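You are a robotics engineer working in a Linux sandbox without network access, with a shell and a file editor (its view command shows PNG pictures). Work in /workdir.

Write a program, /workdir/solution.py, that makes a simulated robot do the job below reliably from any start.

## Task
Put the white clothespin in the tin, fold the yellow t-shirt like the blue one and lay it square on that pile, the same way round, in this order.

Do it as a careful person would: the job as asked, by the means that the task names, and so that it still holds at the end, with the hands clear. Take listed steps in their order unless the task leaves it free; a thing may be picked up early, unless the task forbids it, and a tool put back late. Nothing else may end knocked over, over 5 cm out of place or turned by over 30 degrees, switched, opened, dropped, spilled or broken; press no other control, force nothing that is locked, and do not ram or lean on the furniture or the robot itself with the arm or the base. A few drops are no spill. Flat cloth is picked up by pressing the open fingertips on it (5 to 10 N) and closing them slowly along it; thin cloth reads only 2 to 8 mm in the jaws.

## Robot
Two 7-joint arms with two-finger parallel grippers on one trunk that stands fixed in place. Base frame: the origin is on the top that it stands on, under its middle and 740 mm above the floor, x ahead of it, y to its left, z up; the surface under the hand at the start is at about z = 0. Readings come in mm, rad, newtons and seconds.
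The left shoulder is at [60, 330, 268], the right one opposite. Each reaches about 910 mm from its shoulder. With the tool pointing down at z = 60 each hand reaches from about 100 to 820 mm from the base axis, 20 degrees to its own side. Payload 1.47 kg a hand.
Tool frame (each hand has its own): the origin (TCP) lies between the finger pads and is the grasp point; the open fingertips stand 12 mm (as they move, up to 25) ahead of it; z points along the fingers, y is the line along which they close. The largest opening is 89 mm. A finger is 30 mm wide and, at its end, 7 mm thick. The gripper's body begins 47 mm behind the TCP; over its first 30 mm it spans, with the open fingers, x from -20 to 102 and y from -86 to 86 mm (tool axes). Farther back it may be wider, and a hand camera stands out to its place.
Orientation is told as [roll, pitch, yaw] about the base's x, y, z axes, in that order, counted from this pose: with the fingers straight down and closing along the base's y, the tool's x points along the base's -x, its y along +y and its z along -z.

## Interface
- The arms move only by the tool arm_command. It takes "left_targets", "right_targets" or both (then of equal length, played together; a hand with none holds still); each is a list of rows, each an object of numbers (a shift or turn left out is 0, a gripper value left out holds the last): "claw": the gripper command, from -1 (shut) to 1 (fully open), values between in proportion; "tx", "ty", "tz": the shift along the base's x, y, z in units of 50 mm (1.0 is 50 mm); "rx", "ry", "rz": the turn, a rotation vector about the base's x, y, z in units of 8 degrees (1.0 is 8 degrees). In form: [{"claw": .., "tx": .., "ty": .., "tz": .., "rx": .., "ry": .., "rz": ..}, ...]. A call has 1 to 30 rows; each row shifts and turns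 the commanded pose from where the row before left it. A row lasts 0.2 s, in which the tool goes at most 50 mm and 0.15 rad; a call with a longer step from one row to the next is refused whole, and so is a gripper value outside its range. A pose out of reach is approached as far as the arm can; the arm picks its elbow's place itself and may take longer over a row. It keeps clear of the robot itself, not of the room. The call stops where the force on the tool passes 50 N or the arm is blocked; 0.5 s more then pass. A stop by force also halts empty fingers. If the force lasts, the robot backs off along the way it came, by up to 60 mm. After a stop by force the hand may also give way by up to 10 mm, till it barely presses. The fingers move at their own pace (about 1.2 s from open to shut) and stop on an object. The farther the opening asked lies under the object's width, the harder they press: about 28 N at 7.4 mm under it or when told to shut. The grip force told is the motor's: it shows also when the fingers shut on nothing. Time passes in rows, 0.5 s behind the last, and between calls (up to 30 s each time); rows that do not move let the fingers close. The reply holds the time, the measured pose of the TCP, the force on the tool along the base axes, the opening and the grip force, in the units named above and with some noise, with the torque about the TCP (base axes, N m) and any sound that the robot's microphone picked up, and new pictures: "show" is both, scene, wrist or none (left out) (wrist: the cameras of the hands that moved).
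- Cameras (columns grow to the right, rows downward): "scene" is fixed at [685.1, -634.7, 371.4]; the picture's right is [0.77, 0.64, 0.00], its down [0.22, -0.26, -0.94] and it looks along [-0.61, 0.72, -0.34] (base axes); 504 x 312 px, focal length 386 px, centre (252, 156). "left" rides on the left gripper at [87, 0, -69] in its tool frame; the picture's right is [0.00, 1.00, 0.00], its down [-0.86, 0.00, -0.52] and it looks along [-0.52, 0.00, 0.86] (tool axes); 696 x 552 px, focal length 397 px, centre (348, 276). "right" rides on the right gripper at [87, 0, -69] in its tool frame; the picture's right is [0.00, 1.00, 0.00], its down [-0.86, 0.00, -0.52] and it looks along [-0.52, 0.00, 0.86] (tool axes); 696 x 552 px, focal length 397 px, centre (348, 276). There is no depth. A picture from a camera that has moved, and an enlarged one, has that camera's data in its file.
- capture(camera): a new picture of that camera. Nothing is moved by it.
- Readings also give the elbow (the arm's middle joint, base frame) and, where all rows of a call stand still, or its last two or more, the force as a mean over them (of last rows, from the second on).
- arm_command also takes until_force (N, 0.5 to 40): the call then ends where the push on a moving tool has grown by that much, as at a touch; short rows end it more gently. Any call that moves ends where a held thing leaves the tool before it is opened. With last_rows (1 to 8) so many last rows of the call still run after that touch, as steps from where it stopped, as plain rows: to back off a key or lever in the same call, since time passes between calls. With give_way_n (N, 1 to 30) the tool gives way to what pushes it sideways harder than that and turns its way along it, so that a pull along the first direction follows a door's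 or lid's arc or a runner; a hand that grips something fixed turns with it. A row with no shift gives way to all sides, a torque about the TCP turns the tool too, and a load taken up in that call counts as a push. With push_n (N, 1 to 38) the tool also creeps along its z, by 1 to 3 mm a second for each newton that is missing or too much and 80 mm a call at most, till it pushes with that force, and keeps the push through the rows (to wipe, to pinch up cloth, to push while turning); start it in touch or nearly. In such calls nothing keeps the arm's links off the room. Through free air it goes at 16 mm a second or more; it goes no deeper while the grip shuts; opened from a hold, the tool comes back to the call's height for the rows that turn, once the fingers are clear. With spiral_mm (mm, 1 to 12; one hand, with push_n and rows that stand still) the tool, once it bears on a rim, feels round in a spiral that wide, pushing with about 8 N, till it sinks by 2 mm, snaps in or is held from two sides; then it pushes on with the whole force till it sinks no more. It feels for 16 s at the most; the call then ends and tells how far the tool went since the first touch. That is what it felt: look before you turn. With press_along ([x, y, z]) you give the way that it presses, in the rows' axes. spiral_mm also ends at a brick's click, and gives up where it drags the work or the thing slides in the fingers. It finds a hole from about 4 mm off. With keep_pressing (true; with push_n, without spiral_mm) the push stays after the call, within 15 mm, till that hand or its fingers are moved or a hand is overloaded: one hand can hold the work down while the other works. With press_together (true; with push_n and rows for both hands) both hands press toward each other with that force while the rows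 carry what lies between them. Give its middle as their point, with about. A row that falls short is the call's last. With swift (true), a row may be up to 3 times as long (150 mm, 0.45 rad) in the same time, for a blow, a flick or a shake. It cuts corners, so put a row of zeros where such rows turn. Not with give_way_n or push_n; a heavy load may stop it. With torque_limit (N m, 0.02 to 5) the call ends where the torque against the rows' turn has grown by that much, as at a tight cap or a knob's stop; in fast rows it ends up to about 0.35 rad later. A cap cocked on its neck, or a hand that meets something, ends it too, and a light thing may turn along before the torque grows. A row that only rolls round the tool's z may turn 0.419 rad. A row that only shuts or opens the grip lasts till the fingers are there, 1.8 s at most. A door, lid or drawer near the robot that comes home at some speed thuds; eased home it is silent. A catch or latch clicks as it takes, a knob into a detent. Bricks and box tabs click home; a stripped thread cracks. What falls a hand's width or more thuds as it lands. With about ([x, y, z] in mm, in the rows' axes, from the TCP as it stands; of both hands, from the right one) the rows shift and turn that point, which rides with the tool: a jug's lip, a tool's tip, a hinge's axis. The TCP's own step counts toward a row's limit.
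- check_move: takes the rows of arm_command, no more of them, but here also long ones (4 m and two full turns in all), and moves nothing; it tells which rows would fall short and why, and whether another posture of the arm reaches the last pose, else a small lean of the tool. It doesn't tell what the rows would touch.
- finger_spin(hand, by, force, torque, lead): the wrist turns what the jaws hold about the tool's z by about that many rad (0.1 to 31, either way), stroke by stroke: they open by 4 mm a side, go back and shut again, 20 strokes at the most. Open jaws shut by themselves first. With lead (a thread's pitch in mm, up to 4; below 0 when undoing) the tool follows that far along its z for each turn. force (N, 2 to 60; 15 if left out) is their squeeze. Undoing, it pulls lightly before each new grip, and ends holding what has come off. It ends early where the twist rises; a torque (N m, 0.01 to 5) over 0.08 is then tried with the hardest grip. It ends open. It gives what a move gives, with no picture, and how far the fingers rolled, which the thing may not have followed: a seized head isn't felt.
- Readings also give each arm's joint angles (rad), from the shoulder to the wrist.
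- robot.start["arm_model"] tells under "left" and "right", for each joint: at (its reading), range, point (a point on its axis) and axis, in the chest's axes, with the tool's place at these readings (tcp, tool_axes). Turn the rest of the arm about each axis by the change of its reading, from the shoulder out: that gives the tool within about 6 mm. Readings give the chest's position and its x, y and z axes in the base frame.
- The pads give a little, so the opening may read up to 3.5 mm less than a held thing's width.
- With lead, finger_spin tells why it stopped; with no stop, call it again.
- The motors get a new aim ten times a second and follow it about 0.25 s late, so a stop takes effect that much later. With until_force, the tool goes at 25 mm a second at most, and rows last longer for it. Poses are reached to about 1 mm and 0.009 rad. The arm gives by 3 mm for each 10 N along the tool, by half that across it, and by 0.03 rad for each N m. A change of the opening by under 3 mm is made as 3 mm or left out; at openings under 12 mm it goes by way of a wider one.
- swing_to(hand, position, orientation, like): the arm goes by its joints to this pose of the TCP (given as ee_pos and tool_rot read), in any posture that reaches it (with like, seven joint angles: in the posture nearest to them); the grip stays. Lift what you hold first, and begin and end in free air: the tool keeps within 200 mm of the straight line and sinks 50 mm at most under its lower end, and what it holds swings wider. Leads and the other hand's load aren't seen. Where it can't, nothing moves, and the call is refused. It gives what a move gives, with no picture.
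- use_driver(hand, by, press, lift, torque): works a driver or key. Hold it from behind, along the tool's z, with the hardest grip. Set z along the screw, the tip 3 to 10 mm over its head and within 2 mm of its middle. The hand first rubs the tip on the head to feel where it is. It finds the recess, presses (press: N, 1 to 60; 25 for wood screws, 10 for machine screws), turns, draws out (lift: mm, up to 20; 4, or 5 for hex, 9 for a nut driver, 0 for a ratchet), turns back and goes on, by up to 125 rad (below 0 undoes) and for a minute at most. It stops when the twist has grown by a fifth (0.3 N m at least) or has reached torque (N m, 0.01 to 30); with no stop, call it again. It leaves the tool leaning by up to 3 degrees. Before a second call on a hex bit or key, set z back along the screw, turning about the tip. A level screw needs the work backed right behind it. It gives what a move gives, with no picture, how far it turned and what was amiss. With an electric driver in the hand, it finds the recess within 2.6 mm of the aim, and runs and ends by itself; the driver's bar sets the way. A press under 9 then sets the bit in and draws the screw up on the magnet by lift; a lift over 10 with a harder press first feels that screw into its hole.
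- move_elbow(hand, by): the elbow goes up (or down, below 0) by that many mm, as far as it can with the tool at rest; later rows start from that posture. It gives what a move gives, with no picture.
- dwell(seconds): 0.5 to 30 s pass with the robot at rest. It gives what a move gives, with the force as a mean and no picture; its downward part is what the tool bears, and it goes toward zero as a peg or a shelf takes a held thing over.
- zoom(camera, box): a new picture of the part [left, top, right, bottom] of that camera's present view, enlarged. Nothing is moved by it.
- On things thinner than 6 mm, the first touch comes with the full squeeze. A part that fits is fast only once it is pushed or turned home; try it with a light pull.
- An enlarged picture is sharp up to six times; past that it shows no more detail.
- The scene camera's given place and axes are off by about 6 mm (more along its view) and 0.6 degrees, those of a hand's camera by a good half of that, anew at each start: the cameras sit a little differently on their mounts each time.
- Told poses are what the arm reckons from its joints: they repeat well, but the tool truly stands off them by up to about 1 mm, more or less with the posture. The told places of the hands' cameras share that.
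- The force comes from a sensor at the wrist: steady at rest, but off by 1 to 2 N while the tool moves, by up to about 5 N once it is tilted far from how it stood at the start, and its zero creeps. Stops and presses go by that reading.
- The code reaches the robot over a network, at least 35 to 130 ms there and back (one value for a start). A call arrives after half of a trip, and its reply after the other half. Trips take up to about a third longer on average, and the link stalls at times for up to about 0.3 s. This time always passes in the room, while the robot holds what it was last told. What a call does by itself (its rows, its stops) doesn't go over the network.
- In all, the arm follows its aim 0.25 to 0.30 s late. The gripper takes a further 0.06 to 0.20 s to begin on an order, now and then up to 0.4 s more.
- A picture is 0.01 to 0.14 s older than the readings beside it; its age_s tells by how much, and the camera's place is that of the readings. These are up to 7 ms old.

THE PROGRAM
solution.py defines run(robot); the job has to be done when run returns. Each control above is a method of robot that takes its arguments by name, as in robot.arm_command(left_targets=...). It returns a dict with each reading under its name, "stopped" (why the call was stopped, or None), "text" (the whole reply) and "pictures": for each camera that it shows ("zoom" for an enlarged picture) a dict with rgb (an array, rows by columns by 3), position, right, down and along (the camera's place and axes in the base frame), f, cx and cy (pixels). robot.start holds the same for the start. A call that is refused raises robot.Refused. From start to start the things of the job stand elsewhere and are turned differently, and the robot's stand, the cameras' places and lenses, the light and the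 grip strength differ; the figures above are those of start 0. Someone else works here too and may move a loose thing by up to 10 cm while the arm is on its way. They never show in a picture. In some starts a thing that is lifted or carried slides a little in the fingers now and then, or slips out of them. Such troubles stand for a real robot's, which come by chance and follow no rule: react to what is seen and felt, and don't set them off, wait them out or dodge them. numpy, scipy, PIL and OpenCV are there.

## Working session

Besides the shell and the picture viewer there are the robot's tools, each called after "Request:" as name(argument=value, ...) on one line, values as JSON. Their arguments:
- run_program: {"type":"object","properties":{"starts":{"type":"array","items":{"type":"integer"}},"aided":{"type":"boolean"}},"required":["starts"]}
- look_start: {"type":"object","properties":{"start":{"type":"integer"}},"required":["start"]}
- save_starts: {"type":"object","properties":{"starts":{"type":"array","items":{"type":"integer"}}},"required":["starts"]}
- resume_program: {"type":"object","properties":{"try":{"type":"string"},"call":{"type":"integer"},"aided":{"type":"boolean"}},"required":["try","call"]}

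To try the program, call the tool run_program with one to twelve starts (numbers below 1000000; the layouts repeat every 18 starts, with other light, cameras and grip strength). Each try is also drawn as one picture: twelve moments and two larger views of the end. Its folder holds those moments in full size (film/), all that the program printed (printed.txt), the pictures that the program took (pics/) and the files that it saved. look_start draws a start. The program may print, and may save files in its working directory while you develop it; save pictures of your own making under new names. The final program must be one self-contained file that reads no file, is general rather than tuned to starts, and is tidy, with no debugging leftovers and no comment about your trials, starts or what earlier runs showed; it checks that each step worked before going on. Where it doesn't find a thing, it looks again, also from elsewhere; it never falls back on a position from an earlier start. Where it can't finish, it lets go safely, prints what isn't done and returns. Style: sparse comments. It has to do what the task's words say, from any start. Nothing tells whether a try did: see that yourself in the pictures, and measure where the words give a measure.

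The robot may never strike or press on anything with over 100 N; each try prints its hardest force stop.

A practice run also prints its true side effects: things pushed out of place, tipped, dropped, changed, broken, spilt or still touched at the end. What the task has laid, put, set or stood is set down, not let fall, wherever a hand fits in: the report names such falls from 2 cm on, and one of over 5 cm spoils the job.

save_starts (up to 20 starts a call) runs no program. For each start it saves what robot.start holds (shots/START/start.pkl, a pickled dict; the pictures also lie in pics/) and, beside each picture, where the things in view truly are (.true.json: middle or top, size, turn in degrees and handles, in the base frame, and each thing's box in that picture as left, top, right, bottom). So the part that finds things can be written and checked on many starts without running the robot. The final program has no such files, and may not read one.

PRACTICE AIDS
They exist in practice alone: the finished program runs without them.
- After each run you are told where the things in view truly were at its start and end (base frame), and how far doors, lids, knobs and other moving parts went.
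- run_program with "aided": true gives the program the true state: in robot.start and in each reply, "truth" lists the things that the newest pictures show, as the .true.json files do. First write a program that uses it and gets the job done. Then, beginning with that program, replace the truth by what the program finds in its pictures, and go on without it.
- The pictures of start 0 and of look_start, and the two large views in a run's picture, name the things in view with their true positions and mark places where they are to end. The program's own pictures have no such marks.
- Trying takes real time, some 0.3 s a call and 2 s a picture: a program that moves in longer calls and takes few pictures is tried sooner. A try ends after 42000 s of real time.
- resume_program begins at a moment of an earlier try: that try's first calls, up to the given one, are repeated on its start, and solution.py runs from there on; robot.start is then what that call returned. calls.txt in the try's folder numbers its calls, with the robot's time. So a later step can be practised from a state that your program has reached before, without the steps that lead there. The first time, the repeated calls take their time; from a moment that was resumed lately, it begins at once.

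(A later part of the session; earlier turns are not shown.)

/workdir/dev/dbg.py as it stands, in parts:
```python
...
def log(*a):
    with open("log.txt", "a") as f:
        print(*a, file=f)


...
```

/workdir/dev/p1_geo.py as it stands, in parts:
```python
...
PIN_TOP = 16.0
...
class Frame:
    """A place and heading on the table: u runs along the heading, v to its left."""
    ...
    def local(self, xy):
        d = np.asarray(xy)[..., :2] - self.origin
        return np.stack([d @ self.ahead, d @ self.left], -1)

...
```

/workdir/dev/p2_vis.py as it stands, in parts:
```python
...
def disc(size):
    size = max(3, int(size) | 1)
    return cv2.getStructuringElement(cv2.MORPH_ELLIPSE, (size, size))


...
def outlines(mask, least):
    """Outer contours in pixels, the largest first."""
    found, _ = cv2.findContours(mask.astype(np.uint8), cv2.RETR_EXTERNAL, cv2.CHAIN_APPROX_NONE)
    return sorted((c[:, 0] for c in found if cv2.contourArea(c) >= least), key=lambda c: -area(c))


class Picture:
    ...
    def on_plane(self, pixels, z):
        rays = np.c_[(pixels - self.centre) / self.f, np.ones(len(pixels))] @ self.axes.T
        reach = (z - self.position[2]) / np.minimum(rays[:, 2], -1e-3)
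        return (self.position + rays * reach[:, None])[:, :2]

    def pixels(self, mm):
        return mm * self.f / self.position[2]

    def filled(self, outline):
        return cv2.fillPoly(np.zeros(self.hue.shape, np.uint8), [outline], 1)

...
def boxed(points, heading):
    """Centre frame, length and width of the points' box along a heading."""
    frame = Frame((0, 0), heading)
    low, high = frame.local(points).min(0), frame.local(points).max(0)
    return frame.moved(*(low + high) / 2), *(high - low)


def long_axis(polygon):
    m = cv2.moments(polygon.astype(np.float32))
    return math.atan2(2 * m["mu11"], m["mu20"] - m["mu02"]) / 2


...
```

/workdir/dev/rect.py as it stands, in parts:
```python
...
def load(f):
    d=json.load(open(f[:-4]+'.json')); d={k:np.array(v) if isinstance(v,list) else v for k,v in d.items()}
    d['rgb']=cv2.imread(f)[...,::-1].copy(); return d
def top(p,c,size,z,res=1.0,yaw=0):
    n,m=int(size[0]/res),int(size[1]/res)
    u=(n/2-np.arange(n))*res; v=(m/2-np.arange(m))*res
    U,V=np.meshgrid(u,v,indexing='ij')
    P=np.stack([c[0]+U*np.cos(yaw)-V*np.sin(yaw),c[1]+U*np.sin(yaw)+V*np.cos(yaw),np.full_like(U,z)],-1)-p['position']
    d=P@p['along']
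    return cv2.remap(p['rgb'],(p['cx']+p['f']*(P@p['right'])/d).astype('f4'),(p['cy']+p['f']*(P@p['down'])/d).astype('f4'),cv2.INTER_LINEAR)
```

```bash
cd /workdir; cat dev/p2_vis.py; cat dev/fin.py dev/rect.py dev/cat.py; ls runs/013_start55 runs/013_start55/pics | head -80
```

```text
# ---------------------------------------------------------------- seeing

def disc(size):
    size = max(3, int(size) | 1)
    return cv2.getStructuringElement(cv2.MORPH_ELLIPSE, (size, size))


def area(points):
    return cv2.contourArea(points.astype(np.float32))


def outlines(mask, least):
    """Outer contours in pixels, the largest first."""
    found, _ = cv2.findContours(mask.astype(np.uint8), cv2.RETR_EXTERNAL, cv2.CHAIN_APPROX_NONE)
    return sorted((c[:, 0] for c in found if cv2.contourArea(c) >= least), key=lambda c: -area(c))


class Picture:
    def __init__(self, data):
        self.position = np.array(data["position"], float)
        self.axes = np.array([data["right"], data["down"], data["along"]], float).T
        self.f, self.centre = data["f"], np.array([data["cx"], data["cy"]])
        rgb = cv2.GaussianBlur(data["rgb"].astype(np.float32) / 255, (0, 0), 0.8)
        h, s, v = self.hue, self.saturation, self.value = cv2.split(cv2.cvtColor(rgb, cv2.COLOR_RGB2HSV))
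        brown = (h > 12) & (h < 33) & (s > 0.3) & (v > 0.2)
        table = np.clip(np.median(h[brown]), 19, 29) if brown.mean() > 0.08 else 24
        tint = wrap(h - table, 360)
        self.wood = (abs(tint) < 11) & (s * v > 0.09)
        self.yellow = (tint > 9.5) & (tint < 45) & (s > 0.42) & (v > 0.22)
        self.red = (tint < -11) & (tint > -80) & (s > 0.22) & (v > 0.1)  # pink as well
        self.blue = (h > 195) & (h < 245) & (s > 0.3) & (v > 0.15)

    def on_plane(self, pixels, z):
        rays = np.c_[(pixels - self.centre) / self.f, np.ones(len(pixels))] @ self.axes.T
        reach = (z - self.position[2]) / np.minimum(rays[:, 2], -1e-3)
        return (self.position + rays * reach[:, None])[:, :2]

    def pixels(self, mm):
        return mm * self.f / self.position[2]

    def filled(self, outline):
        return cv2.fillPoly(np.zeros(self.hue.shape, np.uint8), [outline], 1)

    def whole(self, outline):
        return outline.min() > 1 and (outline.max(0) < np.array(self.hue.shape[::-1]) - 2).all()

    def footprint(self, outline, bottom, top):
        """What the outline of a solid, convex thing leaves for its ground plan."""
        hull = cv2.convexHull(outline)[:, 0]
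        low, high = (self.on_plane(hull, z).astype(np.float32) for z in (bottom, top))
        size, common = cv2.intersectConvexConvex(low, high)
        return common[:, 0].astype(float) if size > 50 else high.astype(float)

    def mount_error(self):
        """How far the camera sits from its told place, from where it sees the open fingertips."""
        dark = ((self.saturation * self.value < 0.09) & (self.value < 0.55)).astype(np.uint8)
        tips = []
        for column in (106, 470):
            patch = cv2.morphologyEx(dark[305:410, column:column + 120], cv2.MORPH_OPEN, np.ones((5, 5), np.uint8))
            labels = cv2.connectedComponents(patch)[1]
            if not labels[-1].any():
                return None
            finger = labels == np.bincount(labels[-1][labels[-1] > 0]).argmax()
            widths = finger.sum(1)
            top = int(np.argmax(widths >= 12))
            if not (0 < top < 75 and 25 < widths[top + 5] < 37 and 43 < widths[top + 25] < 61):
                return None
            tips.append([column + np.nonzero(finger[top + 2:top + 8])[1].mean(), 305 + top])
        a, b = (np.array(tips) - self.centre) / self.f
        if abs(a[1] - b[1]) > 0.015:
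            return None
        return FINGERTIPS_SEEN - np.r_[(a + b) / 2, 1] * FINGERTIPS_APART / (b[0] - a[0])


def boxed(points, heading):
    """Centre frame, length and width of the points' box along a heading."""
    frame = Frame((0, 0), heading)
    low, high = frame.local(points).min(0), frame.local(points).max(0)
    return frame.moved(*(low + high) / 2), *(high - low)


def long_axis(polygon):
    m = cv2.moments(polygon.astype(np.float32))
    return math.atan2(2 * m["mu11"], m["mu20"] - m["mu02"]) / 2


def tightest_box(points):
    _, (a, b), degrees = cv2.minAreaRect(points.astype(np.float32))
    return boxed(points, wrap(math.radians(degrees) + (0 if a >= b else math.pi / 2), math.pi))


def find_pin(picture):
    """Centre frame of the white clothespin: a small, slim, pale thing that lies by itself."""
    pale = picture.value * (1 - picture.saturation)
    rise = cv2.morphologyEx(pale, cv2.MORPH_TOPHAT, np.ones((int(picture.pixels(45)) | 1,) * 2, np.uint8))
    mask = (rise > 0.2) & (picture.saturation < 0.3) & (picture.value > 0.45) & ~picture.red
    mask = cv2.morphologyEx(mask.astype(np.uint8), cv2.MORPH_CLOSE, disc(picture.pixels(4)))
    found = []
    for outline in filter(picture.whole, outlines(mask, 40)):
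        hull = cv2.convexHull(outline)[:, 0]
        shape = picture.on_plane(hull, PIN_TOP - 3)
        frame, length, width = boxed(shape, long_axis(shape))
        if not (62 < length < 98 and 9 < width < 42):
            continue
        body = picture.filled(hull)
        ring = cv2.dilate(body, disc(picture.pixels(16))) > cv2.dilate(body, disc(picture.pixels(6)))
        alone = (picture.wood | picture.yellow | picture.red)[ring].mean()
        contrast = np.percentile(pale[body > 0], 75) - np.percentile(pale[ring], 60)
        white = ((mask & body) > 0) & (picture.saturation < 0.23)
        if alone > 0.7 and contrast > 0.25 and white.sum() > 0.33 * body.sum():
            found.append((alone + contrast - abs(length - 77) / 40, frame))
    return max(found, key=lambda f: f[0])[1] if found else None


def find_tin(picture):
    """Centre frame of the red tin, its size, and the middle of the widest free lane in it."""
    mask = cv2.morphologyEx((picture.red & (picture.saturation > 0.3)).astype(np.uint8), cv2.MORPH_OPEN, disc(3))
    mask = cv2.morphologyEx(mask, cv2.MORPH_CLOSE, disc(picture.pixels(8)))
    for outline in filter(picture.whole, outlines(mask, 600)):
        frame, length, width = tightest_box(picture.footprint(outline, 8, TIN_TOP))
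        body = picture.filled(cv2.convexHull(outline)[:, 0]) > 0
        red = body & picture.red
        if not (100 < length < 150 and 62 < width < 108 and red.sum() > 0.55 * body.sum()):
            continue
        hue = wrap(picture.hue, 360)
        pinker = red & (hue < np.median(hue[red]) - 10) & (picture.value > np.median(picture.value[red]))
        lane = 0.0
        for pink in outlines(pinker, picture.pixels(11) ** 2)[:1]:
            across = frame.local(picture.on_plane(pink, PIN_TOP + 2))[:, 1]
            lanes = (-width / 2 + 8, across.min()), (across.max(), width / 2 - 8)
            lane = float(np.mean(max(lanes, key=lambda ends: ends[1] - ends[0])))
        return Tin(frame, length, width, lane)
    return None


def spans(points, axis, places):
    """The lowest and highest crossing of an outline with lines across the given axis."""
    p, q = points, np.roll(points, -1, 0)
    ends = np.zeros((len(places), 2))
    for i, place in enumerate(places):
        k = (p[:, axis] <= place) != (q[:, axis] <= place)
        if k.any():
            share = (place - p[k, axis]) / (q[k, axis] - p[k, axis])
            across = p[k, 1 - axis] + share * (q[k, 1 - axis] - p[k, 1 - axis])
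            ends[i] = across.min(), across.max()
    return ends


def slope(x, y):
    i, j = np.triu_indices(len(x), len(x) // 3)
    return float(np.median((y[j] - y[i]) / (x[j] - x[i])))


def measure(outline, heading, straight=0.8):
    """Fits the near edge and, over a share of the length, the two sides of a piece of cloth."""
    frame = Frame(outline.mean(0), heading)
    for _ in range(3):
        uv = frame.local(outline)
        us = uv[:, 0].min() + np.ptp(uv[:, 0]) * np.linspace(0.12, straight, 24)
        sides = spans(uv, 0, us)
        right, left = np.median(sides, 0)
        vs = right + (left - right) * np.linspace(0.2, 0.8, 24)
        near = spans(uv, 1, vs)[:, 0]
        skew = (slope(us, sides[:, 0]) + slope(us, sides[:, 1]) - slope(vs, near)) / 3
        frame = frame.moved(np.median(near), (left + right) / 2, math.atan(skew))
    uv = frame.local(outline)
    return Cloth(frame, uv[:, 0].max(), left - right, uv)


def yellow_outline(picture):
    mask = cv2.morphologyEx(picture.yellow.astype(np.uint8), cv2.MORPH_OPEN, disc(3))
    return next(iter(outlines(mask, picture.pixels(110) ** 2)), None)


def find_yellow(picture):
    outline = yellow_outline(picture)
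    return None if outline is None else boxed(picture.on_plane(outline, 3), 0)[0]


def collar_heading(outline):
    """Along a spread shirt's line of symmetry, towards the end with the sleeves."""
    m = cv2.moments(outline.astype(np.float32))
    middle = m["m10"] / m["m00"], m["m01"] / m["m00"]
    places = np.linspace(-170, 170, 18)

    def profile(heading):
        return spans(Frame(middle, heading).local(outline), 0, places)

    heading = min(np.radians(np.arange(-90, 90, 3)), key=lambda a: abs(profile(a).sum(1)).mean())
    widths = np.diff(profile(heading))[:, 0]
    return heading if places[widths.argmax()] > 0 else wrap(heading + math.pi)


def blue_outlines(picture):
    """Blue patches that bear a pale print, with the print's pixels."""
    mask = cv2.morphologyEx(picture.blue.astype(np.uint8), cv2.MORPH_OPEN, disc(3))
    for outline in outlines(mask, picture.pixels(70) ** 2):
        body = picture.filled(cv2.convexHull(outline)[:, 0]) > 0
        marks = body & (picture.saturation < 0.2) & (picture.value > np.median(picture.value[body]))
        if marks.sum() > 0.02 * body.sum():
            yield outline, np.argwhere(marks)[:, ::-1]


def find_blue(picture):
    for outline, _ in blue_outlines(picture):
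        return boxed(picture.on_plane(outline, PILE_TOP), 0)[0]
    return None


def find_pile(picture):
    """The folded blue shirt, headed from its fold, where the print is, to its collar."""
    for outline, marks in blue_outlines(picture):
        shape = picture.on_plane(outline, PILE_TOP - 5)
        frame, length, width = tightest_box(shape)
        if picture.whole(outline) and 140 < width < length < 300 and area(shape) > 0.83 * length * width:
            flipped = frame.local(picture.on_plane(marks, PILE_TOP))[:, 0].mean() > 0
            return measure(shape, wrap(frame.heading + math.pi * flipped), 0.7)
    return None


exec(open('dev/lib.py').read()); exec(open('dev/vis.py').read())
import sys,glob,ast,re; sys.path.insert(0,'dev')
from rect import load, top
ims=[]
for d in sys.argv[1:]:
    d=glob.glob('runs/'+d+'*')[0]; lg=open(d+'/log.txt').read().split('\n')
    T={t['name'].split()[-2]:t for t in (ast.literal_eval(l[5:]) for l in lg if l.startswith('   T'))}
    B=T['blue']; G=Frame(B['centre'],np.radians(B['yaw']+90))
    p=load(sorted(glob.glob(d+'/pics/*_left.png'))[-1])
    im=top(p,G.origin,(330,300),58,1.0,G.heading); h,w=im.shape[:2]
    cv2.rectangle(im,(int(w/2-94.5),int(h/2-114.5)),(int(w/2+94.5),int(h/2+114.5)),(255,0,255),1); cv2.putText(im,d[5:],(3,18),0,.5,(255,255,255),1); ims.append(im)
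    Y=T['yellow']
    print(d,'w',[re.findall(r'w=([\d.]+)',l)[0] for l in lg if l.startswith(('shut','laid'))],'blue',B['centre'][:2],B['yaw'],'top',Y['top_z'],'corners',[(*G.local(np.array(c)).round().astype(int).tolist(),int(c[2])) for c in Y['corners']],'c',G.local(np.array(Y['centre'])).round(), 'wall',re.findall(r'wall=(\d+)',lg[-2]))
while len(ims)>5 and len(ims)%5: ims.append(ims[0]*0)
cv2.imwrite('out/a.png',np.vstack([np.hstack(ims[i:i+5]) for i in range(0,len(ims),5)])[...,::-1])
import json,cv2,numpy as np
def load(f):
    d=json.load(open(f[:-4]+'.json')); d={k:np.array(v) if isinstance(v,list) else v for k,v in d.items()}
    d['rgb']=cv2.imread(f)[...,::-1].copy(); return d
def top(p,c,size,z,res=1.0,yaw=0):
    n,m=int(size[0]/res),int(size[1]/res)
    u=(n/2-np.arange(n))*res; v=(m/2-np.arange(m))*res
    U,V=np.meshgrid(u,v,indexing='ij')
    P=np.stack([c[0]+U*np.cos(yaw)-V*np.sin(yaw),c[1]+U*np.sin(yaw)+V*np.cos(yaw),np.full_like(U,z)],-1)-p['position']
    d=P@p['along']
    return cv2.remap(p['rgb'],(p['cx']+p['f']*(P@p['right'])/d).astype('f4'),(p['cy']+p['f']*(P@p['down'])/d).astype('f4'),cv2.INTER_LINEAR)
import sys,cv2,numpy as np
out,cols,h=sys.argv[1],int(sys.argv[2]),int(sys.argv[3])
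ims=[]
for f in sys.argv[4:]:
    a=cv2.imread(f)
    if a.shape[1]/a.shape[0]>1.3:
        w=int(a.shape[0]*696/552); x=(a.shape[1]-w)//2; a=a[:,x:x+w]
    a=cv2.resize(a,(int(a.shape[1]*h/a.shape[0]),h),interpolation=cv2.INTER_AREA)
    p=f.split('/'); cv2.putText(a,(p[1][:16] if len(p)>2 else '')+' '+p[-1][:-4],(3,14),0,.45,(255,255,255),1); ims.append(a)
w=max(a.shape[1] for a in ims)
ims=[np.pad(a,((0,0),(0,w-a.shape[1]),(0,0))) for a in ims]
while len(ims)%cols: ims.append(np.zeros_like(ims[0]))
cv2.imwrite(out,np.vstack([np.hstack(ims[i:i+cols]) for i in range(0,len(ims),cols)]))
runs/013_start55:
calls.txt
film
film.png
log.txt
pics
printed.txt
solution.py

runs/013_start55/pics:
000_left.json
000_left.png
000_right.json
000_right.png
000_scene.json
000_scene.png
003_left.json
003_left.png
004_right.json
004_right.png
010_left.json
010_left.png
014_left.json
014_left.png
020_left.json
020_left.png
034_left.json
034_left.png
047_left.json
047_left.png
049_left.json
049_left.png
054_left.json
054_left.png
056_left.json
056_left.png
061_left.json
061_left.png
064_left.json
064_left.png
081_left.json
081_left.png
098_left.json
098_left.png
115_left.json
115_left.png
118_left.json
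118_left.png
135_left.json
135_left.png
```

```bash
cd /workdir; ls runs/013_start60/pics/*.png | head -12; ls runs/013_start62/pics/*.png | head -14; python3 dev/cat.py out/a.png 3 420 $(ls runs/013_start60/pics/*.png | sed -n '5p;7p;8p') $(ls runs/013_start62/pics/*.png | sed -n '5p;7p;8p')
```

```text
runs/013_start60/pics/000_left.png
runs/013_start60/pics/000_right.png
runs/013_start60/pics/000_scene.png
runs/013_start60/pics/003_left.png
runs/013_start60/pics/004_right.png
runs/013_start60/pics/010_left.png
runs/013_start60/pics/014_left.png
runs/013_start60/pics/037_left.png
runs/013_start60/pics/041_left.png
runs/013_start60/pics/042_right.png
runs/013_start60/pics/048_left.png
runs/013_start60/pics/052_left.png
runs/013_start62/pics/000_left.png
runs/013_start62/pics/000_right.png
runs/013_start62/pics/000_scene.png
runs/013_start62/pics/003_left.png
runs/013_start62/pics/004_right.png
runs/013_start62/pics/010_left.png
runs/013_start62/pics/015_left.png
runs/013_start62/pics/037_left.png
runs/013_start62/pics/047_left.png
runs/013_start62/pics/048_right.png
runs/013_start62/pics/054_left.png
runs/013_start62/pics/059_left.png
runs/013_start62/pics/133_left.png
runs/013_start62/pics/134_right.png
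```

View /workdir/out/a.png

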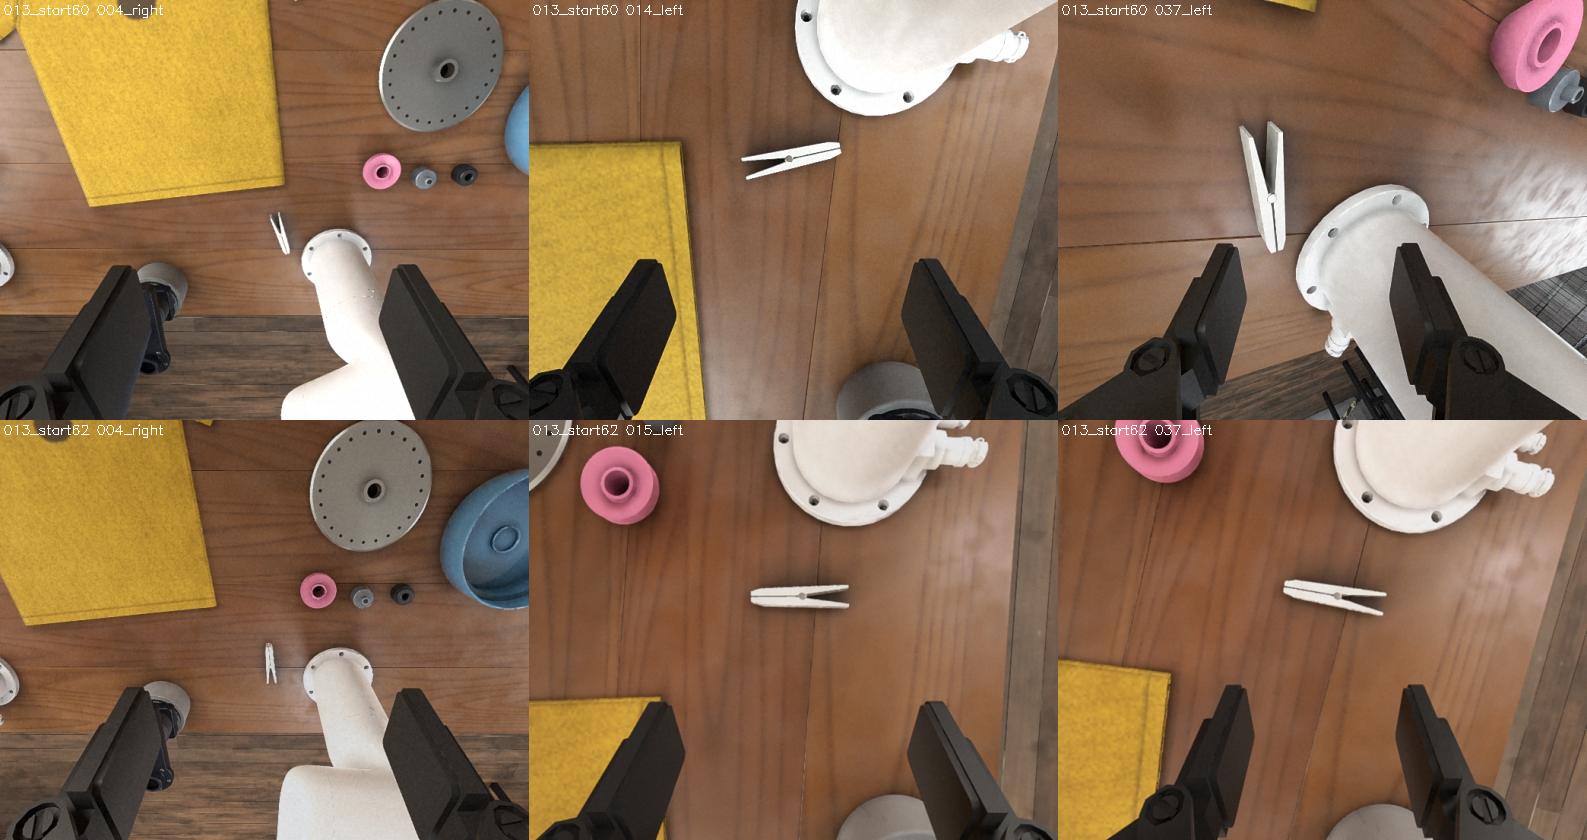

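```bash
cd /workdir; sed -n 14,45p runs/013_start62/calls.txt | cut -c1-330; grep -n "SHORT" runs/013_start62/log.txt | cut -c1-260; cat > dev/t9.py <<'E'
exec(open('dev/p1_geo.py').read()); exec(open('dev/p2_vis.py').read())
import sys; sys.path.insert(0,'dev')
from rect import load
for f in sys.argv[1:]:
    picture=Picture(load(f))
    pale = picture.value * (1 - picture.saturation)
    rise = cv2.morphologyEx(pale, cv2.MORPH_TOPHAT, np.ones((int(picture.pixels(45)) | 1,) * 2, np.uint8))
    mask = (rise > 0.2) & (picture.saturation < 0.3) & (picture.value > 0.45) & ~picture.red
    mask = cv2.morphologyEx(mask.astype(np.uint8), cv2.MORPH_CLOSE, disc(picture.pixels(4)))
    cv2.imwrite('out/m.png',mask*255)
    print(picture.position)
    for outline in outlines(mask,40):
        hull = cv2.convexHull(outline)[:, 0]
        shape = picture.on_plane(hull, PIN_TOP - 3)
        frame, length, width = boxed(shape, long_axis(shape))
        body = picture.filled(hull)
        ring = cv2.dilate(body, disc(picture.pixels(16))) > cv2.dilate(body, disc(picture.pixels(6)))
        alone = (picture.wood | picture.yellow | picture.red)[ring].mean()
        contrast = np.percentile(pale[body > 0], 75) - np.percentile(pale[ring], 60)
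        white = ((mask & body) > 0) & (picture.saturation < 0.23)
        print(outline.mean(0).round(),frame.origin.round(),round(length),round(width),round(alone,2),round(contrast,2),round(white.sum()/body.sum(),2))
E
python3 dev/t9.py runs/013_start60/pics/037_left.png; cat runs/013_start60/pics/037_left.json
```

```text
14 16.0 s check_move
15 16.0 s check_move
16 16.1 s check_move
17 16.1 s check_move
18 16.2 s check_move
19 16.2 s check_move
20 16.3 s check_move
21 16.3 s check_move
22 16.4 s check_move
23 16.4 s check_move
24 16.4 s check_move
25 16.5 s check_move
26 16.5 s check_move
27 16.6 s check_move
28 16.6 s check_move
29 16.7 s check_move
30 16.7 s check_move
31 16.8 s check_move
32 16.8 s check_move
33 16.9 s check_move
34 17.9 s arm_command
35 17.9 s capture
36 20.8 s arm_command
37 23.0 s arm_command
38 23.7 s arm_command
39 25.3 s arm_command
40 26.4 s arm_command
41 27.4 s arm_command
42 32.8 s arm_command
43 32.8 s capture
44 32.9 s capture
45 35.3 s arm_command
19:   SHORT t: 17.9 left_ee_pos: [92.8, -141.4, 137.9] left_tool_rot: [0.065, 0.478, 1.852] left_contact_force: [-0.2, 0.1, 0.2] left_wrist_torque: [-0.02, -0.04, 0.02] left_grip_width: 60.0 left_grip_force: 0.1 
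27:   SHORT t: 26.4 left_ee_pos: [93.7, -191.8, 66.6] left_tool_rot: [0.501, -0.014, -3.061] left_contact_force: [-0.5, 0.7, 0.6] left_wrist_torque: [-0.07, -0.08, 0.04] left_grip_width: 0.0 left_grip_force: 22.4
141:   SHORT t: 158.2 left_ee_pos: [93.9, -141.9, 139.1] left_tool_rot: [0.07, 0.483, 1.831] left_contact_force: [-0.1, 0.3, 0.3] left_wrist_torque: [-0.01, -0.02, 0.01] left_grip_width: 60.0 left_grip_force: 0.1 
148:   SHORT t: 168.2 left_ee_pos: [93.3, -195.9, 67.6] left_tool_rot: [0.595, -0.035, -3.035] left_contact_force: [0.6, 0.7, -0.1] left_wrist_torque: [-0.08, 0.05, -0.03] left_grip_width: 0.0 left_grip_force: 22.
[ 196.4 -158.7  143.7]
[402. 362.] [-50633. -83639.] 195359 640 0.66 0.32 0.46
[634. 321.] [ -173. -1187.] 1597 163 0.37 0.32 0.71
[669. 120.] [ 225. -464.] 53 33 0.75 0.17 0.88
[351. 549.] [-212. -383.] 39 11 0.0 0.24 0.85
{"position": [196.4, -158.7, 143.7], "right": [0.2935, -0.8337, 0.4678], "down": [-0.843, 0.0051, 0.5379], "along": [-0.4508, -0.5522, -0.7013], "f": 397.3, "cx": 348.0, "cy": 276.0, "age_s": 0.025}
```

```bash
cd /workdir; for s in 55 56 57 58 59 61 63 64 67 71; do echo == $s $(head -1 runs/013_start$s/log.txt); grep -E "see_cloth|pinch|DONE|FAIL|SHORT|find_pile C" runs/013_start$s/log.txt | cut -c1-120 | tr '\n' ';' | sed 's/see_cloth Cloth//g; s/  */ /g'; echo; grep -A0 -B1 "pinch" runs/013_start$s/log.txt | grep -o "w=[0-9.]*" | tr '\n' ' '; echo; done
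```

```text
== 55 None
PIN DONE; find_pile Cloth(F(347,429,-11) 214x173 v -89..89); (F(134,-17,7) 450x331 v -259..259); pinch .; (F(131,-18,9) 447x246 v -125..216); pinch .; (F(129,-35,7) 443x169 v -86..91); pinch .; find_pile Cloth(F(347,429,-11) 214x173 v -89..89); (F(283,-19,9) 225x179 v -94..94); pinch .; (F(342,440,-16) 223x186 v -95..99);DONE;
w=4.8 w=3.2 w=4.1 w=4.1 w=7.7 w=7.7 w=7.1 
== 56 None
PIN DONE; find_pile Cloth(F(350,645,9) 215x174 v -89..90); (F(188,232,7) 451x333 v -259..261); pinch .; (F(198,141,7) 445x250 v -128..221); pinch .; (F(201,113,7) 444x177 v -90..94); pinch .; find_pile Cloth(F(350,645,9) 215x174 v -89..90); (F(359,127,8) 227x191 v -103..102); pinch .; (F(341,656,5) 223x194 v -103..104);DONE;
w=3.9 w=3.1 w=3.9 w=3.9 w=7.5 w=7.3 w=9.9 
== 57 {'CROSS_BITE': 78.0}
PIN DONE; find_pile Cloth(F(342,672,2) 215x174 v -89..90); (F(188,232,7) 451x332 v -261..260); pinch .; (F(198,140,7) 446x248 v -127..221); pinch .; (F(201,107,7) 445x175 v -89..93); pinch .; find_pile Cloth(F(342,673,2) 216x175 v -89..90); (F(355,126,6) 223x194 v -102..102); pinch .; (F(335,683,-4) 221x190 v -103..105);DONE;
w=4.5 w=3.5 w=4.5 w=3.8 w=8.3 w=8.0 w=8.0 
== 58 {'CROSS_INSET': 32.0}
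PIN DONE; find_pile Cloth(F(371,366,6) 214x173 v -89..89); (F(183,-66,7) 450x331 v -259..259); pinch .; (F(191,-75,8) 445x256 v -219..132); pinch .; (F(183,-47,8) 444x172 v -90..93); pinch .; find_pile Cloth(F(371,367,6) 214x173 v -89..89); (F(340,-23,7) 226x178 v -95..96); pinch .; (F(366,373,5) 226x183 v -100..101);DONE;
w=4.3 w=4.0 w=4.8 w=4.0 w=7.9 w=7.6 w=10.3 
== 59 None
PIN DONE; find_pile Cloth(F(382,669,-9) 215x173 v -89..90); (F(186,231,7) 450x333 v -260..260); pinch .; (F(193,140,7) 449x251 v -127..223); pinch .; (F(198,104,8) 447x170 v -88..90); pinch .; find_pile Cloth(F(382,669,-9) 215x174 v -89..90); (F(358,128,8) 225x179 v -93..95); pinch .; (F(377,683,-13) 224x180 v -94..96);DONE;
w=4.8 w=4.5 w=3.8 w=3.8 w=9.0 w=7.7 w=10.2 
== 61 {'EDGE_SHARE': 0.42}
 SHORT t: 38.6 left_ee_pos: [349.7, 395.8, 329.7] left_tool_rot: [-0.003, -0.002, -3.138] left_contact_force: [0.1, -0; SHORT t: 39.9 left_ee_pos: [349.7, 395.7, 329.7] left_tool_rot: [-0.003, 0.0, -3.138] left_contact_force: [0.1, 0.0, ;PIN DONE; SHORT t: 40.9 left_ee_pos: [349.7, 395.7, 329.7] left_tool_rot: [-0.003, -0.002, -3.138] left_contact_force: [0.3, -0; SHORT t: 41.8 left_ee_pos: [356.7, 401.0, 333.5] left_tool_rot: [-0.002, 0.019, -3.138] left_contact_force: [0.0, 0.0; SHORT t: 42.7 left_ee_pos: [356.5, 400.8, 333.6] left_tool_rot: [-0.002, 0.019, -3.138] left_contact_force: [0.3, 0.1; SHORT t: 43.5 left_ee_pos: [356.5, 400.8, 333.5] left_tool_rot: [-0.002, 0.019, -3.138] left_contact_force: [0.0, 0.3; find_pile Cloth(F(304,269,15) 214x173 v -89..89); SHORT t: 46.0 left_ee_pos: [392.1, 301.6, 310.6] left_tool_rot: [0.004, 0.155, -3.137] left_contact_force: [0.3, 0.0,; SHORT t: 46.9 left_ee_pos: [398.3, 311.9, 316.6] left_tool_rot: [0.004, 0.166, 3.142] left_contact_force: [0.2, 0.2, ; SHORT t: 47.8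 left_ee_pos: [398.3, 311.9, 316.5] left_tool_rot: [0.004, 0.168, 3.142] left_contact_force: [0.3, 0.4, ; SHORT t: 48.7 left_ee_pos: [398.3, 311.9, 316.5] left_tool_rot: [0.004, 0.168, 3.142] left_contact_force: [0.2, 0.2, ; SHORT t: 52.2 left_ee_pos: [396.6, 34.5, 465.6] left_tool_rot: [-0.003, 0.152, -3.14] left_contact_force: [0.0, 0.3, ; SHORT t: 53.1 left_ee_pos: [396.6, 34.5, 465.6] left_tool_rot: [-0.003, 0.152, -3.14] left_contact_force: [0.0, 0.2, ; (F(135,-119,7) 449x331 v -259..259); pinch .; SHORT t: 77.0 left_ee_pos: [521.5, 123.3, 82.7] left_tool_rot: [-0.002, -0.002, -3.023] left_contact_force: [0.5, 0.2; (F(130,-72,7) 446x249 v -219..126); pinch .; (F(124,-43,7) 446x173 v -89..88); pinch .; find_pile Cloth(F(303,270,15) 214x173 v -89..89); (F(282,-23,9) 227x181 v -97..97); pinch .; (F(290,286,9) 226x187 v -101..99);DONE;
w=4.0 w=4.0 w=4.4 w=8.4 w=7.6 w=7.6 w=10.0 
== 63 None
PIN DONE; find_pile Cloth(F(418,314,15) 215x174 v -89..89); (F(185,-68,7) 450x333 v -260..260); pinch .; (F(188,-73,8) 447x251 v -218..127); pinch .; (F(180,-47,8) 446x167 v -85..85); pinch .; find_pile Cloth(F(417,314,15) 215x173 v -89..89); (F(340,-27,11) 231x175 v -92..94); pinch .; (F(412,319,14) 229x182 v -94..103);DONE;
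w=4.1 w=4.3 w=4.1 w=4.8 w=7.6 w=8.0 w=7.6 
== 64 {'DRAG_HEIGHT': 130.0}
PIN DONE; find_pile Cloth(F(385,615,17) 214x174 v -89..89); (F(188,235,7) 449x331 v -258..260); pinch .; (F(195,144,7) 446x246 v -126..219); pinch .; (F(197,110,9) 444x170 v -88..95); pinch .; find_pile Cloth(F(384,615,17) 214x173 v -89..89); (F(350,134,8) 224x185 v -102..99); pinch .; (F(379,623,12) 221x179 v -97..102);DONE;
w=4.0 w=4.0 w=4.4 w=3.5 w=7.7 w=7.7 w=7.9 
== 67 {'EDGE_IN': 34.0, 'EDGE_ROLL': 0.24}
PIN DONE; find_pile Cloth(F(393,439,11) 215x174 v -89..90); (F(185,30,7) 450x332 v -260..260); pinch .; (F(182,12,7) 447x249 v -126..221); pinch .; (F(190,-15,6) 450x178 v -92..90); pinch .; pinch .; pinch .; find_pile Cloth(F(391,439,11) 214x174 v -89..90); (F(328,-6,7) 224x183 v -96..95); pinch .; (F(328,-7,7) 223x178 v -93..95); pinch .; (F(378,455,4) 223x182 v -98..99);DONE;
w=3.8 w=3.5 w=3.5 w=3.5 w=6.3 w=7.7 w=6.3 w=7.7 w=6.3 w=7.7 w=5.9 w=7.7 
== 71 {'EDGE_ROLL': 0.26}
PIN DONE; find_pile Cloth(F(386,665,-3) 214x173 v -89..89); (F(185,232,7) 448x332 v -258..259); pinch .; (F(194,143,6) 446x249 v -128..222); pinch .; (F(199,107,8) 445x172 v -87..99); pinch .; find_pile Cloth(F(386,664,-3) 214x174 v -89..89); (F(358,126,10) 229x181 v -96..100); pinch .; (F(377,669,-6) 226x184 v -96..104);DONE;
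w=4.0 w=3.3 w=2.6 w=3.3 w=7.3 w=7.6 w=7.6 
```

```bash
cd /workdir; cat > dev/fin2.py <<'E'
exec(open('dev/p1_geo.py').read()); exec(open('dev/p2_vis.py').read())
import sys,glob,ast,re; sys.path.insert(0,'dev')
from rect import load, top
ims=[]
for d in sys.argv[1:]:
    d=glob.glob('runs/'+d+'*')[0]; lg=open(d+'/log.txt').read().split('\n')
    Ts=[ast.literal_eval(l[5:]) for l in lg if l.startswith('   T')]
    T={t['name'].split()[-2]:t for t in Ts}
    B=T['blue']; G=Frame(B['centre'],np.radians(B['yaw']+90))
    p=load(sorted(glob.glob(d+'/pics/*_left.png'))[-1])
    im=top(p,G.origin,(330,300),58,1.0,G.heading); h,w=im.shape[:2]
    cv2.rectangle(im,(int(w/2-94.5),int(h/2-114.5)),(int(w/2+94.5),int(h/2+114.5)),(255,0,255),1); cv2.putText(im,d[5:],(3,18),0,.5,(255,255,255),1); ims.append(im)
    Y=T['yellow']
    print(d,'blue',B['centre'][:2],B['yaw'],'top',Y['top_z'],'corners',[(*G.local(np.array(c)).round().astype(int).tolist(),int(c[2])) for c in Y['corners']],'c',G.local(np.array(Y['centre'])).round())
while len(ims)>5 and len(ims)%5: ims.append(ims[0]*0)
cv2.imwrite('out/a.png',np.vstack([np.hstack(ims[i:i+5]) for i in range(0,len(ims),5)])[...,::-1])
E
python3 dev/fin2.py 013_start55 013_start56 013_start57 013_start58 013_start59 013_start61 013_start63 013_start64 013_start67 013_start71; grep "   T" runs/013_start55/log.txt | tail -2
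```

```text
runs/013_start55 blue [453.0, 408.0] -102.0 top 82.0 corners [(81, -98, 61), (89, 88, 58), (-104, 92, 49), (-113, -79, 60)] c [-15.   2.]
runs/013_start56 blue [455.0, 666.0] -83.0 top 79.0 corners [(-116, -82, 49), (76, -106, 49), (88, 95, 63), (-104, 99, 62)] c [-14.   4.]
runs/013_start57 blue [448.0, 677.0] -89.0 top 86.0 corners [(71, -111, 62), (88, 90, 69), (-101, 101, 51), (-118, -83, 52)] c [-15.   2.]
runs/013_start58 blue [479.0, 377.0] -85.0 top 77.0 corners [(-114, -83, 51), (96, -87, 61), (79, 103, 64), (-109, 91, 59)] c [-13.   4.]
runs/013_start59 blue [488.0, 653.0] -99.0 top 76.0 corners [(83, -90, 56), (88, 96, 56), (-106, 96, 50), (-121, -76, 51)] c [-15.   7.]
runs/013_start61 blue [407.0, 299.0] -75.0 top 78.0 corners [(-126, -72, 52), (84, -90, 58), (84, 91, 46), (-106, 102, 53)] c [-16.   7.]
runs/013_start63 blue [522.0, 342.0] -76.0 top 85.0 corners [(-112, -80, 56), (100, -74, 73), (82, 103, 55), (-105, 92, 50)] c [-11.   7.]
runs/013_start64 blue [486.0, 644.0] -74.0 top 83.0 corners [(-114, -71, 49), (84, -97, 59), (92, 87, 63), (-99, 92, 67)] c [-10.   4.]
runs/013_start67 blue [498.0, 462.0] -80.0 top 87.0 corners [(-123, -71, 58), (75, -100, 53), (73, 88, 43), (-104, 108, 48)] c [-21.   4.]
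runs/013_start71 blue [494.0, 657.0] -94.0 top 89.0 corners [(85, -92, 58), (75, 102, 55), (-107, 89, 65), (-116, -83, 60)] c [-15.   4.]
   T {'name': 'yellow t-shirt', 'centre': [439.0, 413.0, 55.0], 'corners': [[512.0, 295.0, 61.0], [558.0, 476.0, 58.0], [370.0, 520.0, 49.0], [326.0, 354.0, 60.0]], 'top_z': 82.0, 'own_corners': [[546.0, 428.0, 46.0], [522.0, 354.0, 50.0], [473.0, 381.0, 61.0], [475.0, 430.0, 50.0]], 'lies_open': 0.27, 'neck': [545.0, 395.0, 43.0]}
   T {'name': 'folded blue t-shirt', 'centre': [453.0, 408.0, 31.0], 'size': [189.0, 229.0, 21.0], 'yaw': -102.0, 'tilt': 0, 'foot_top_z': [21.0, 42.0]}
```

View /workdir/out/a.png

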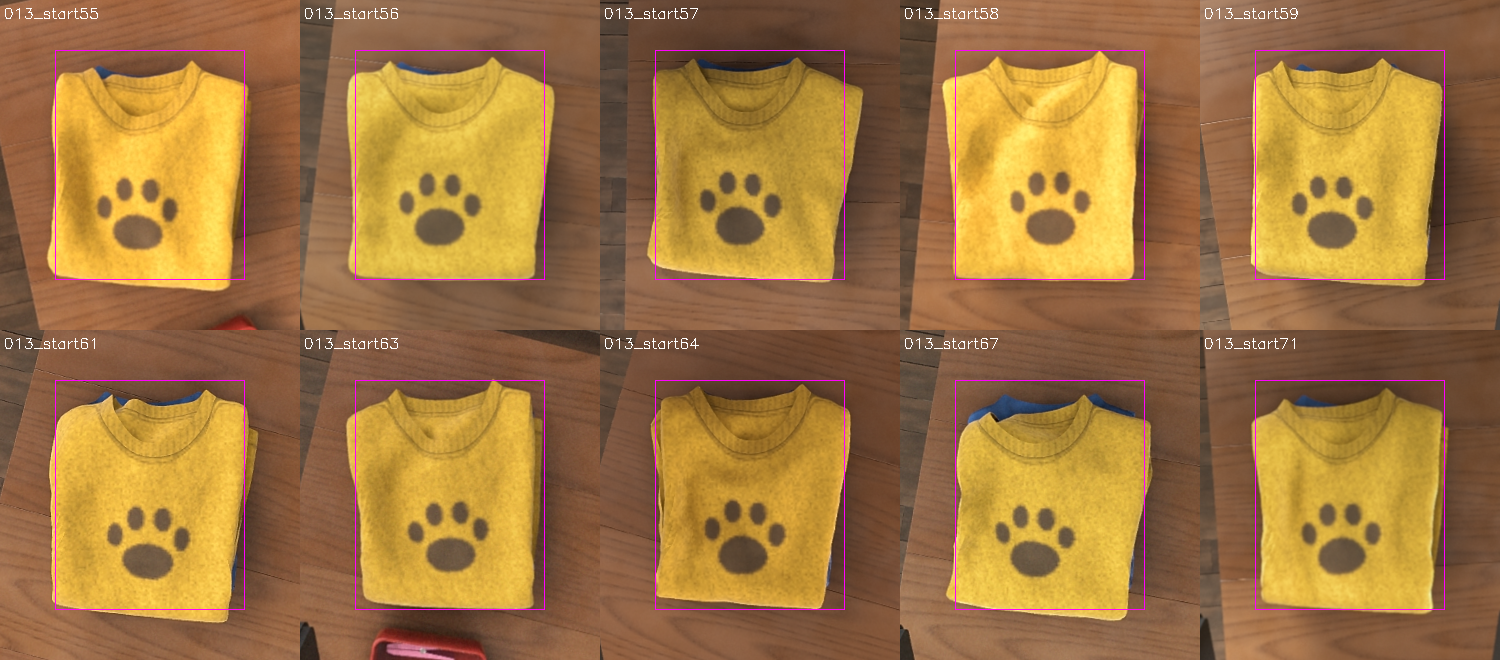

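```bash
cd /workdir; ls runs/013_start55/film; python3 -c "
import cv2
a=cv2.imread('runs/013_start71/film.png'); print(a.shape)"
```

```text
00_0s.png
01_14s.png
02_26s.png
03_43s.png
04_56s.png
05_74s.png
06_86s.png
07_103s.png
08_116s.png
09_142s.png
10_159s.png
11_170s.png
(1000, 1280, 3)
```

View /workdir/runs/013_start71/film.png

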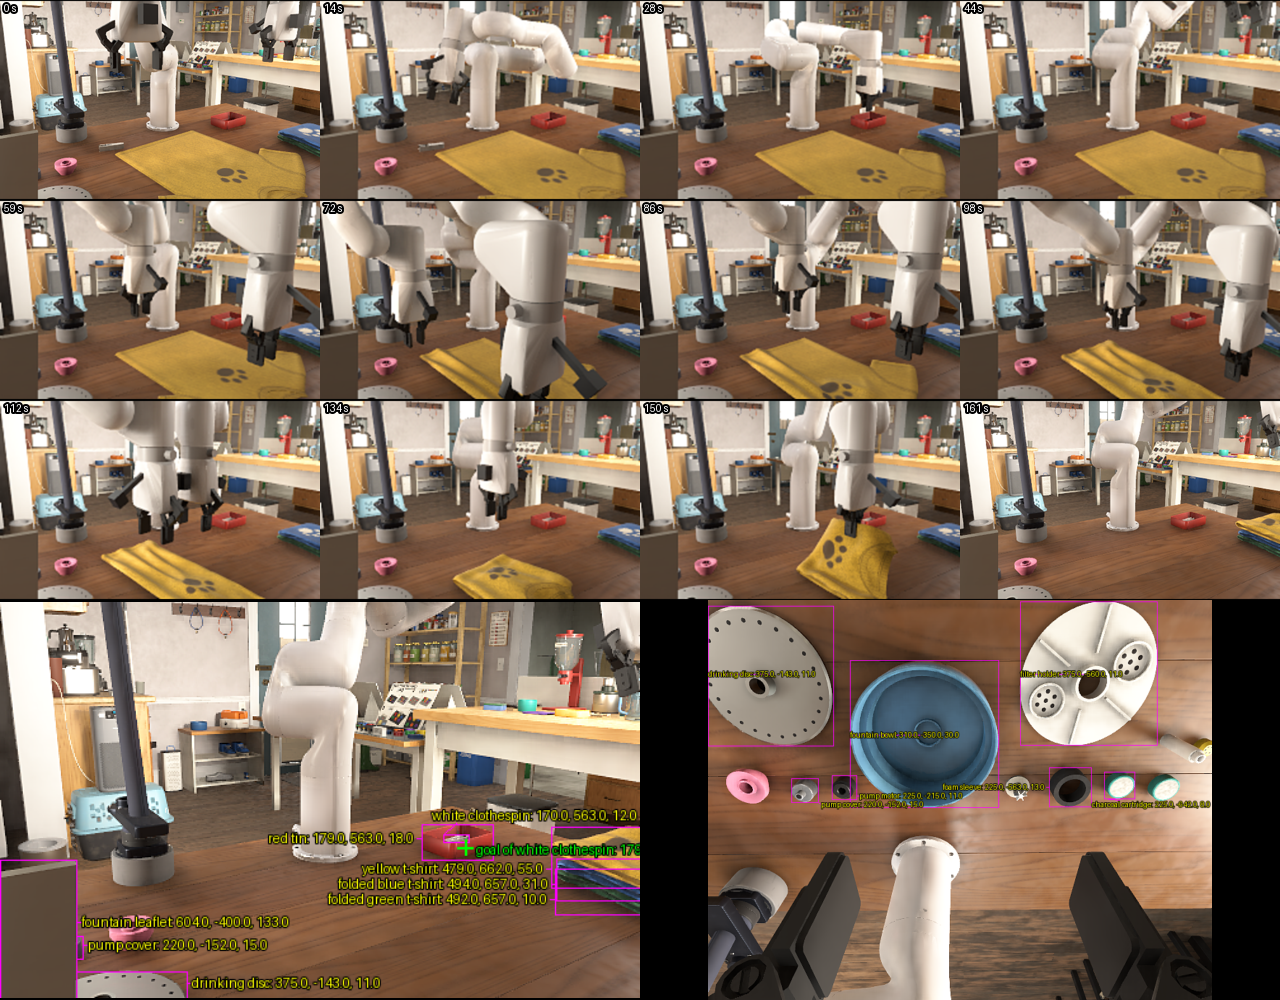

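```bash
cd /workdir; python3 - <<'E'
import cv2,glob,json,numpy as np,ast
ims=[]
for s in (55,58,61,63,67,64):
    d='runs/013_start%d'%s
    f=sorted(glob.glob(d+'/film/*.png'))[-1]; a=cv2.imread(f)
    c=json.load(open(d+'/pics/000_scene.json'))
    B=[ast.literal_eval(l[5:]) for l in open(d+'/log.txt') if l.startswith('   T') and 'blue t' in l][-1]
    P=np.array(B['centre'])+[0,0,15]-np.array(c['position']); k=a.shape[1]/504
    z=P@c['along']; x=(c['cx']+c['f']*(P@c['right'])/z)*k; y=(c['cy']+c['f']*(P@c['down'])/z)*k
    r=c['f']*190/z*k
    M=np.array([[260/r,0,260-x*260/r],[0,260/r,150-y*260/r]])
    b=cv2.warpAffine(a,M,(520,300),flags=cv2.INTER_CUBIC); cv2.putText(b,str(s),(3,18),0,.6,(255,255,255),2); ims.append(b); print(a.shape)
cv2.imwrite('out/a.png',np.vstack([np.hstack(ims[:3]),np.hstack(ims[3:])]))
E
```

```text
(400, 640, 3)
(400, 640, 3)
(400, 640, 3)
(400, 640, 3)
(400, 640, 3)
(400, 640, 3)
```

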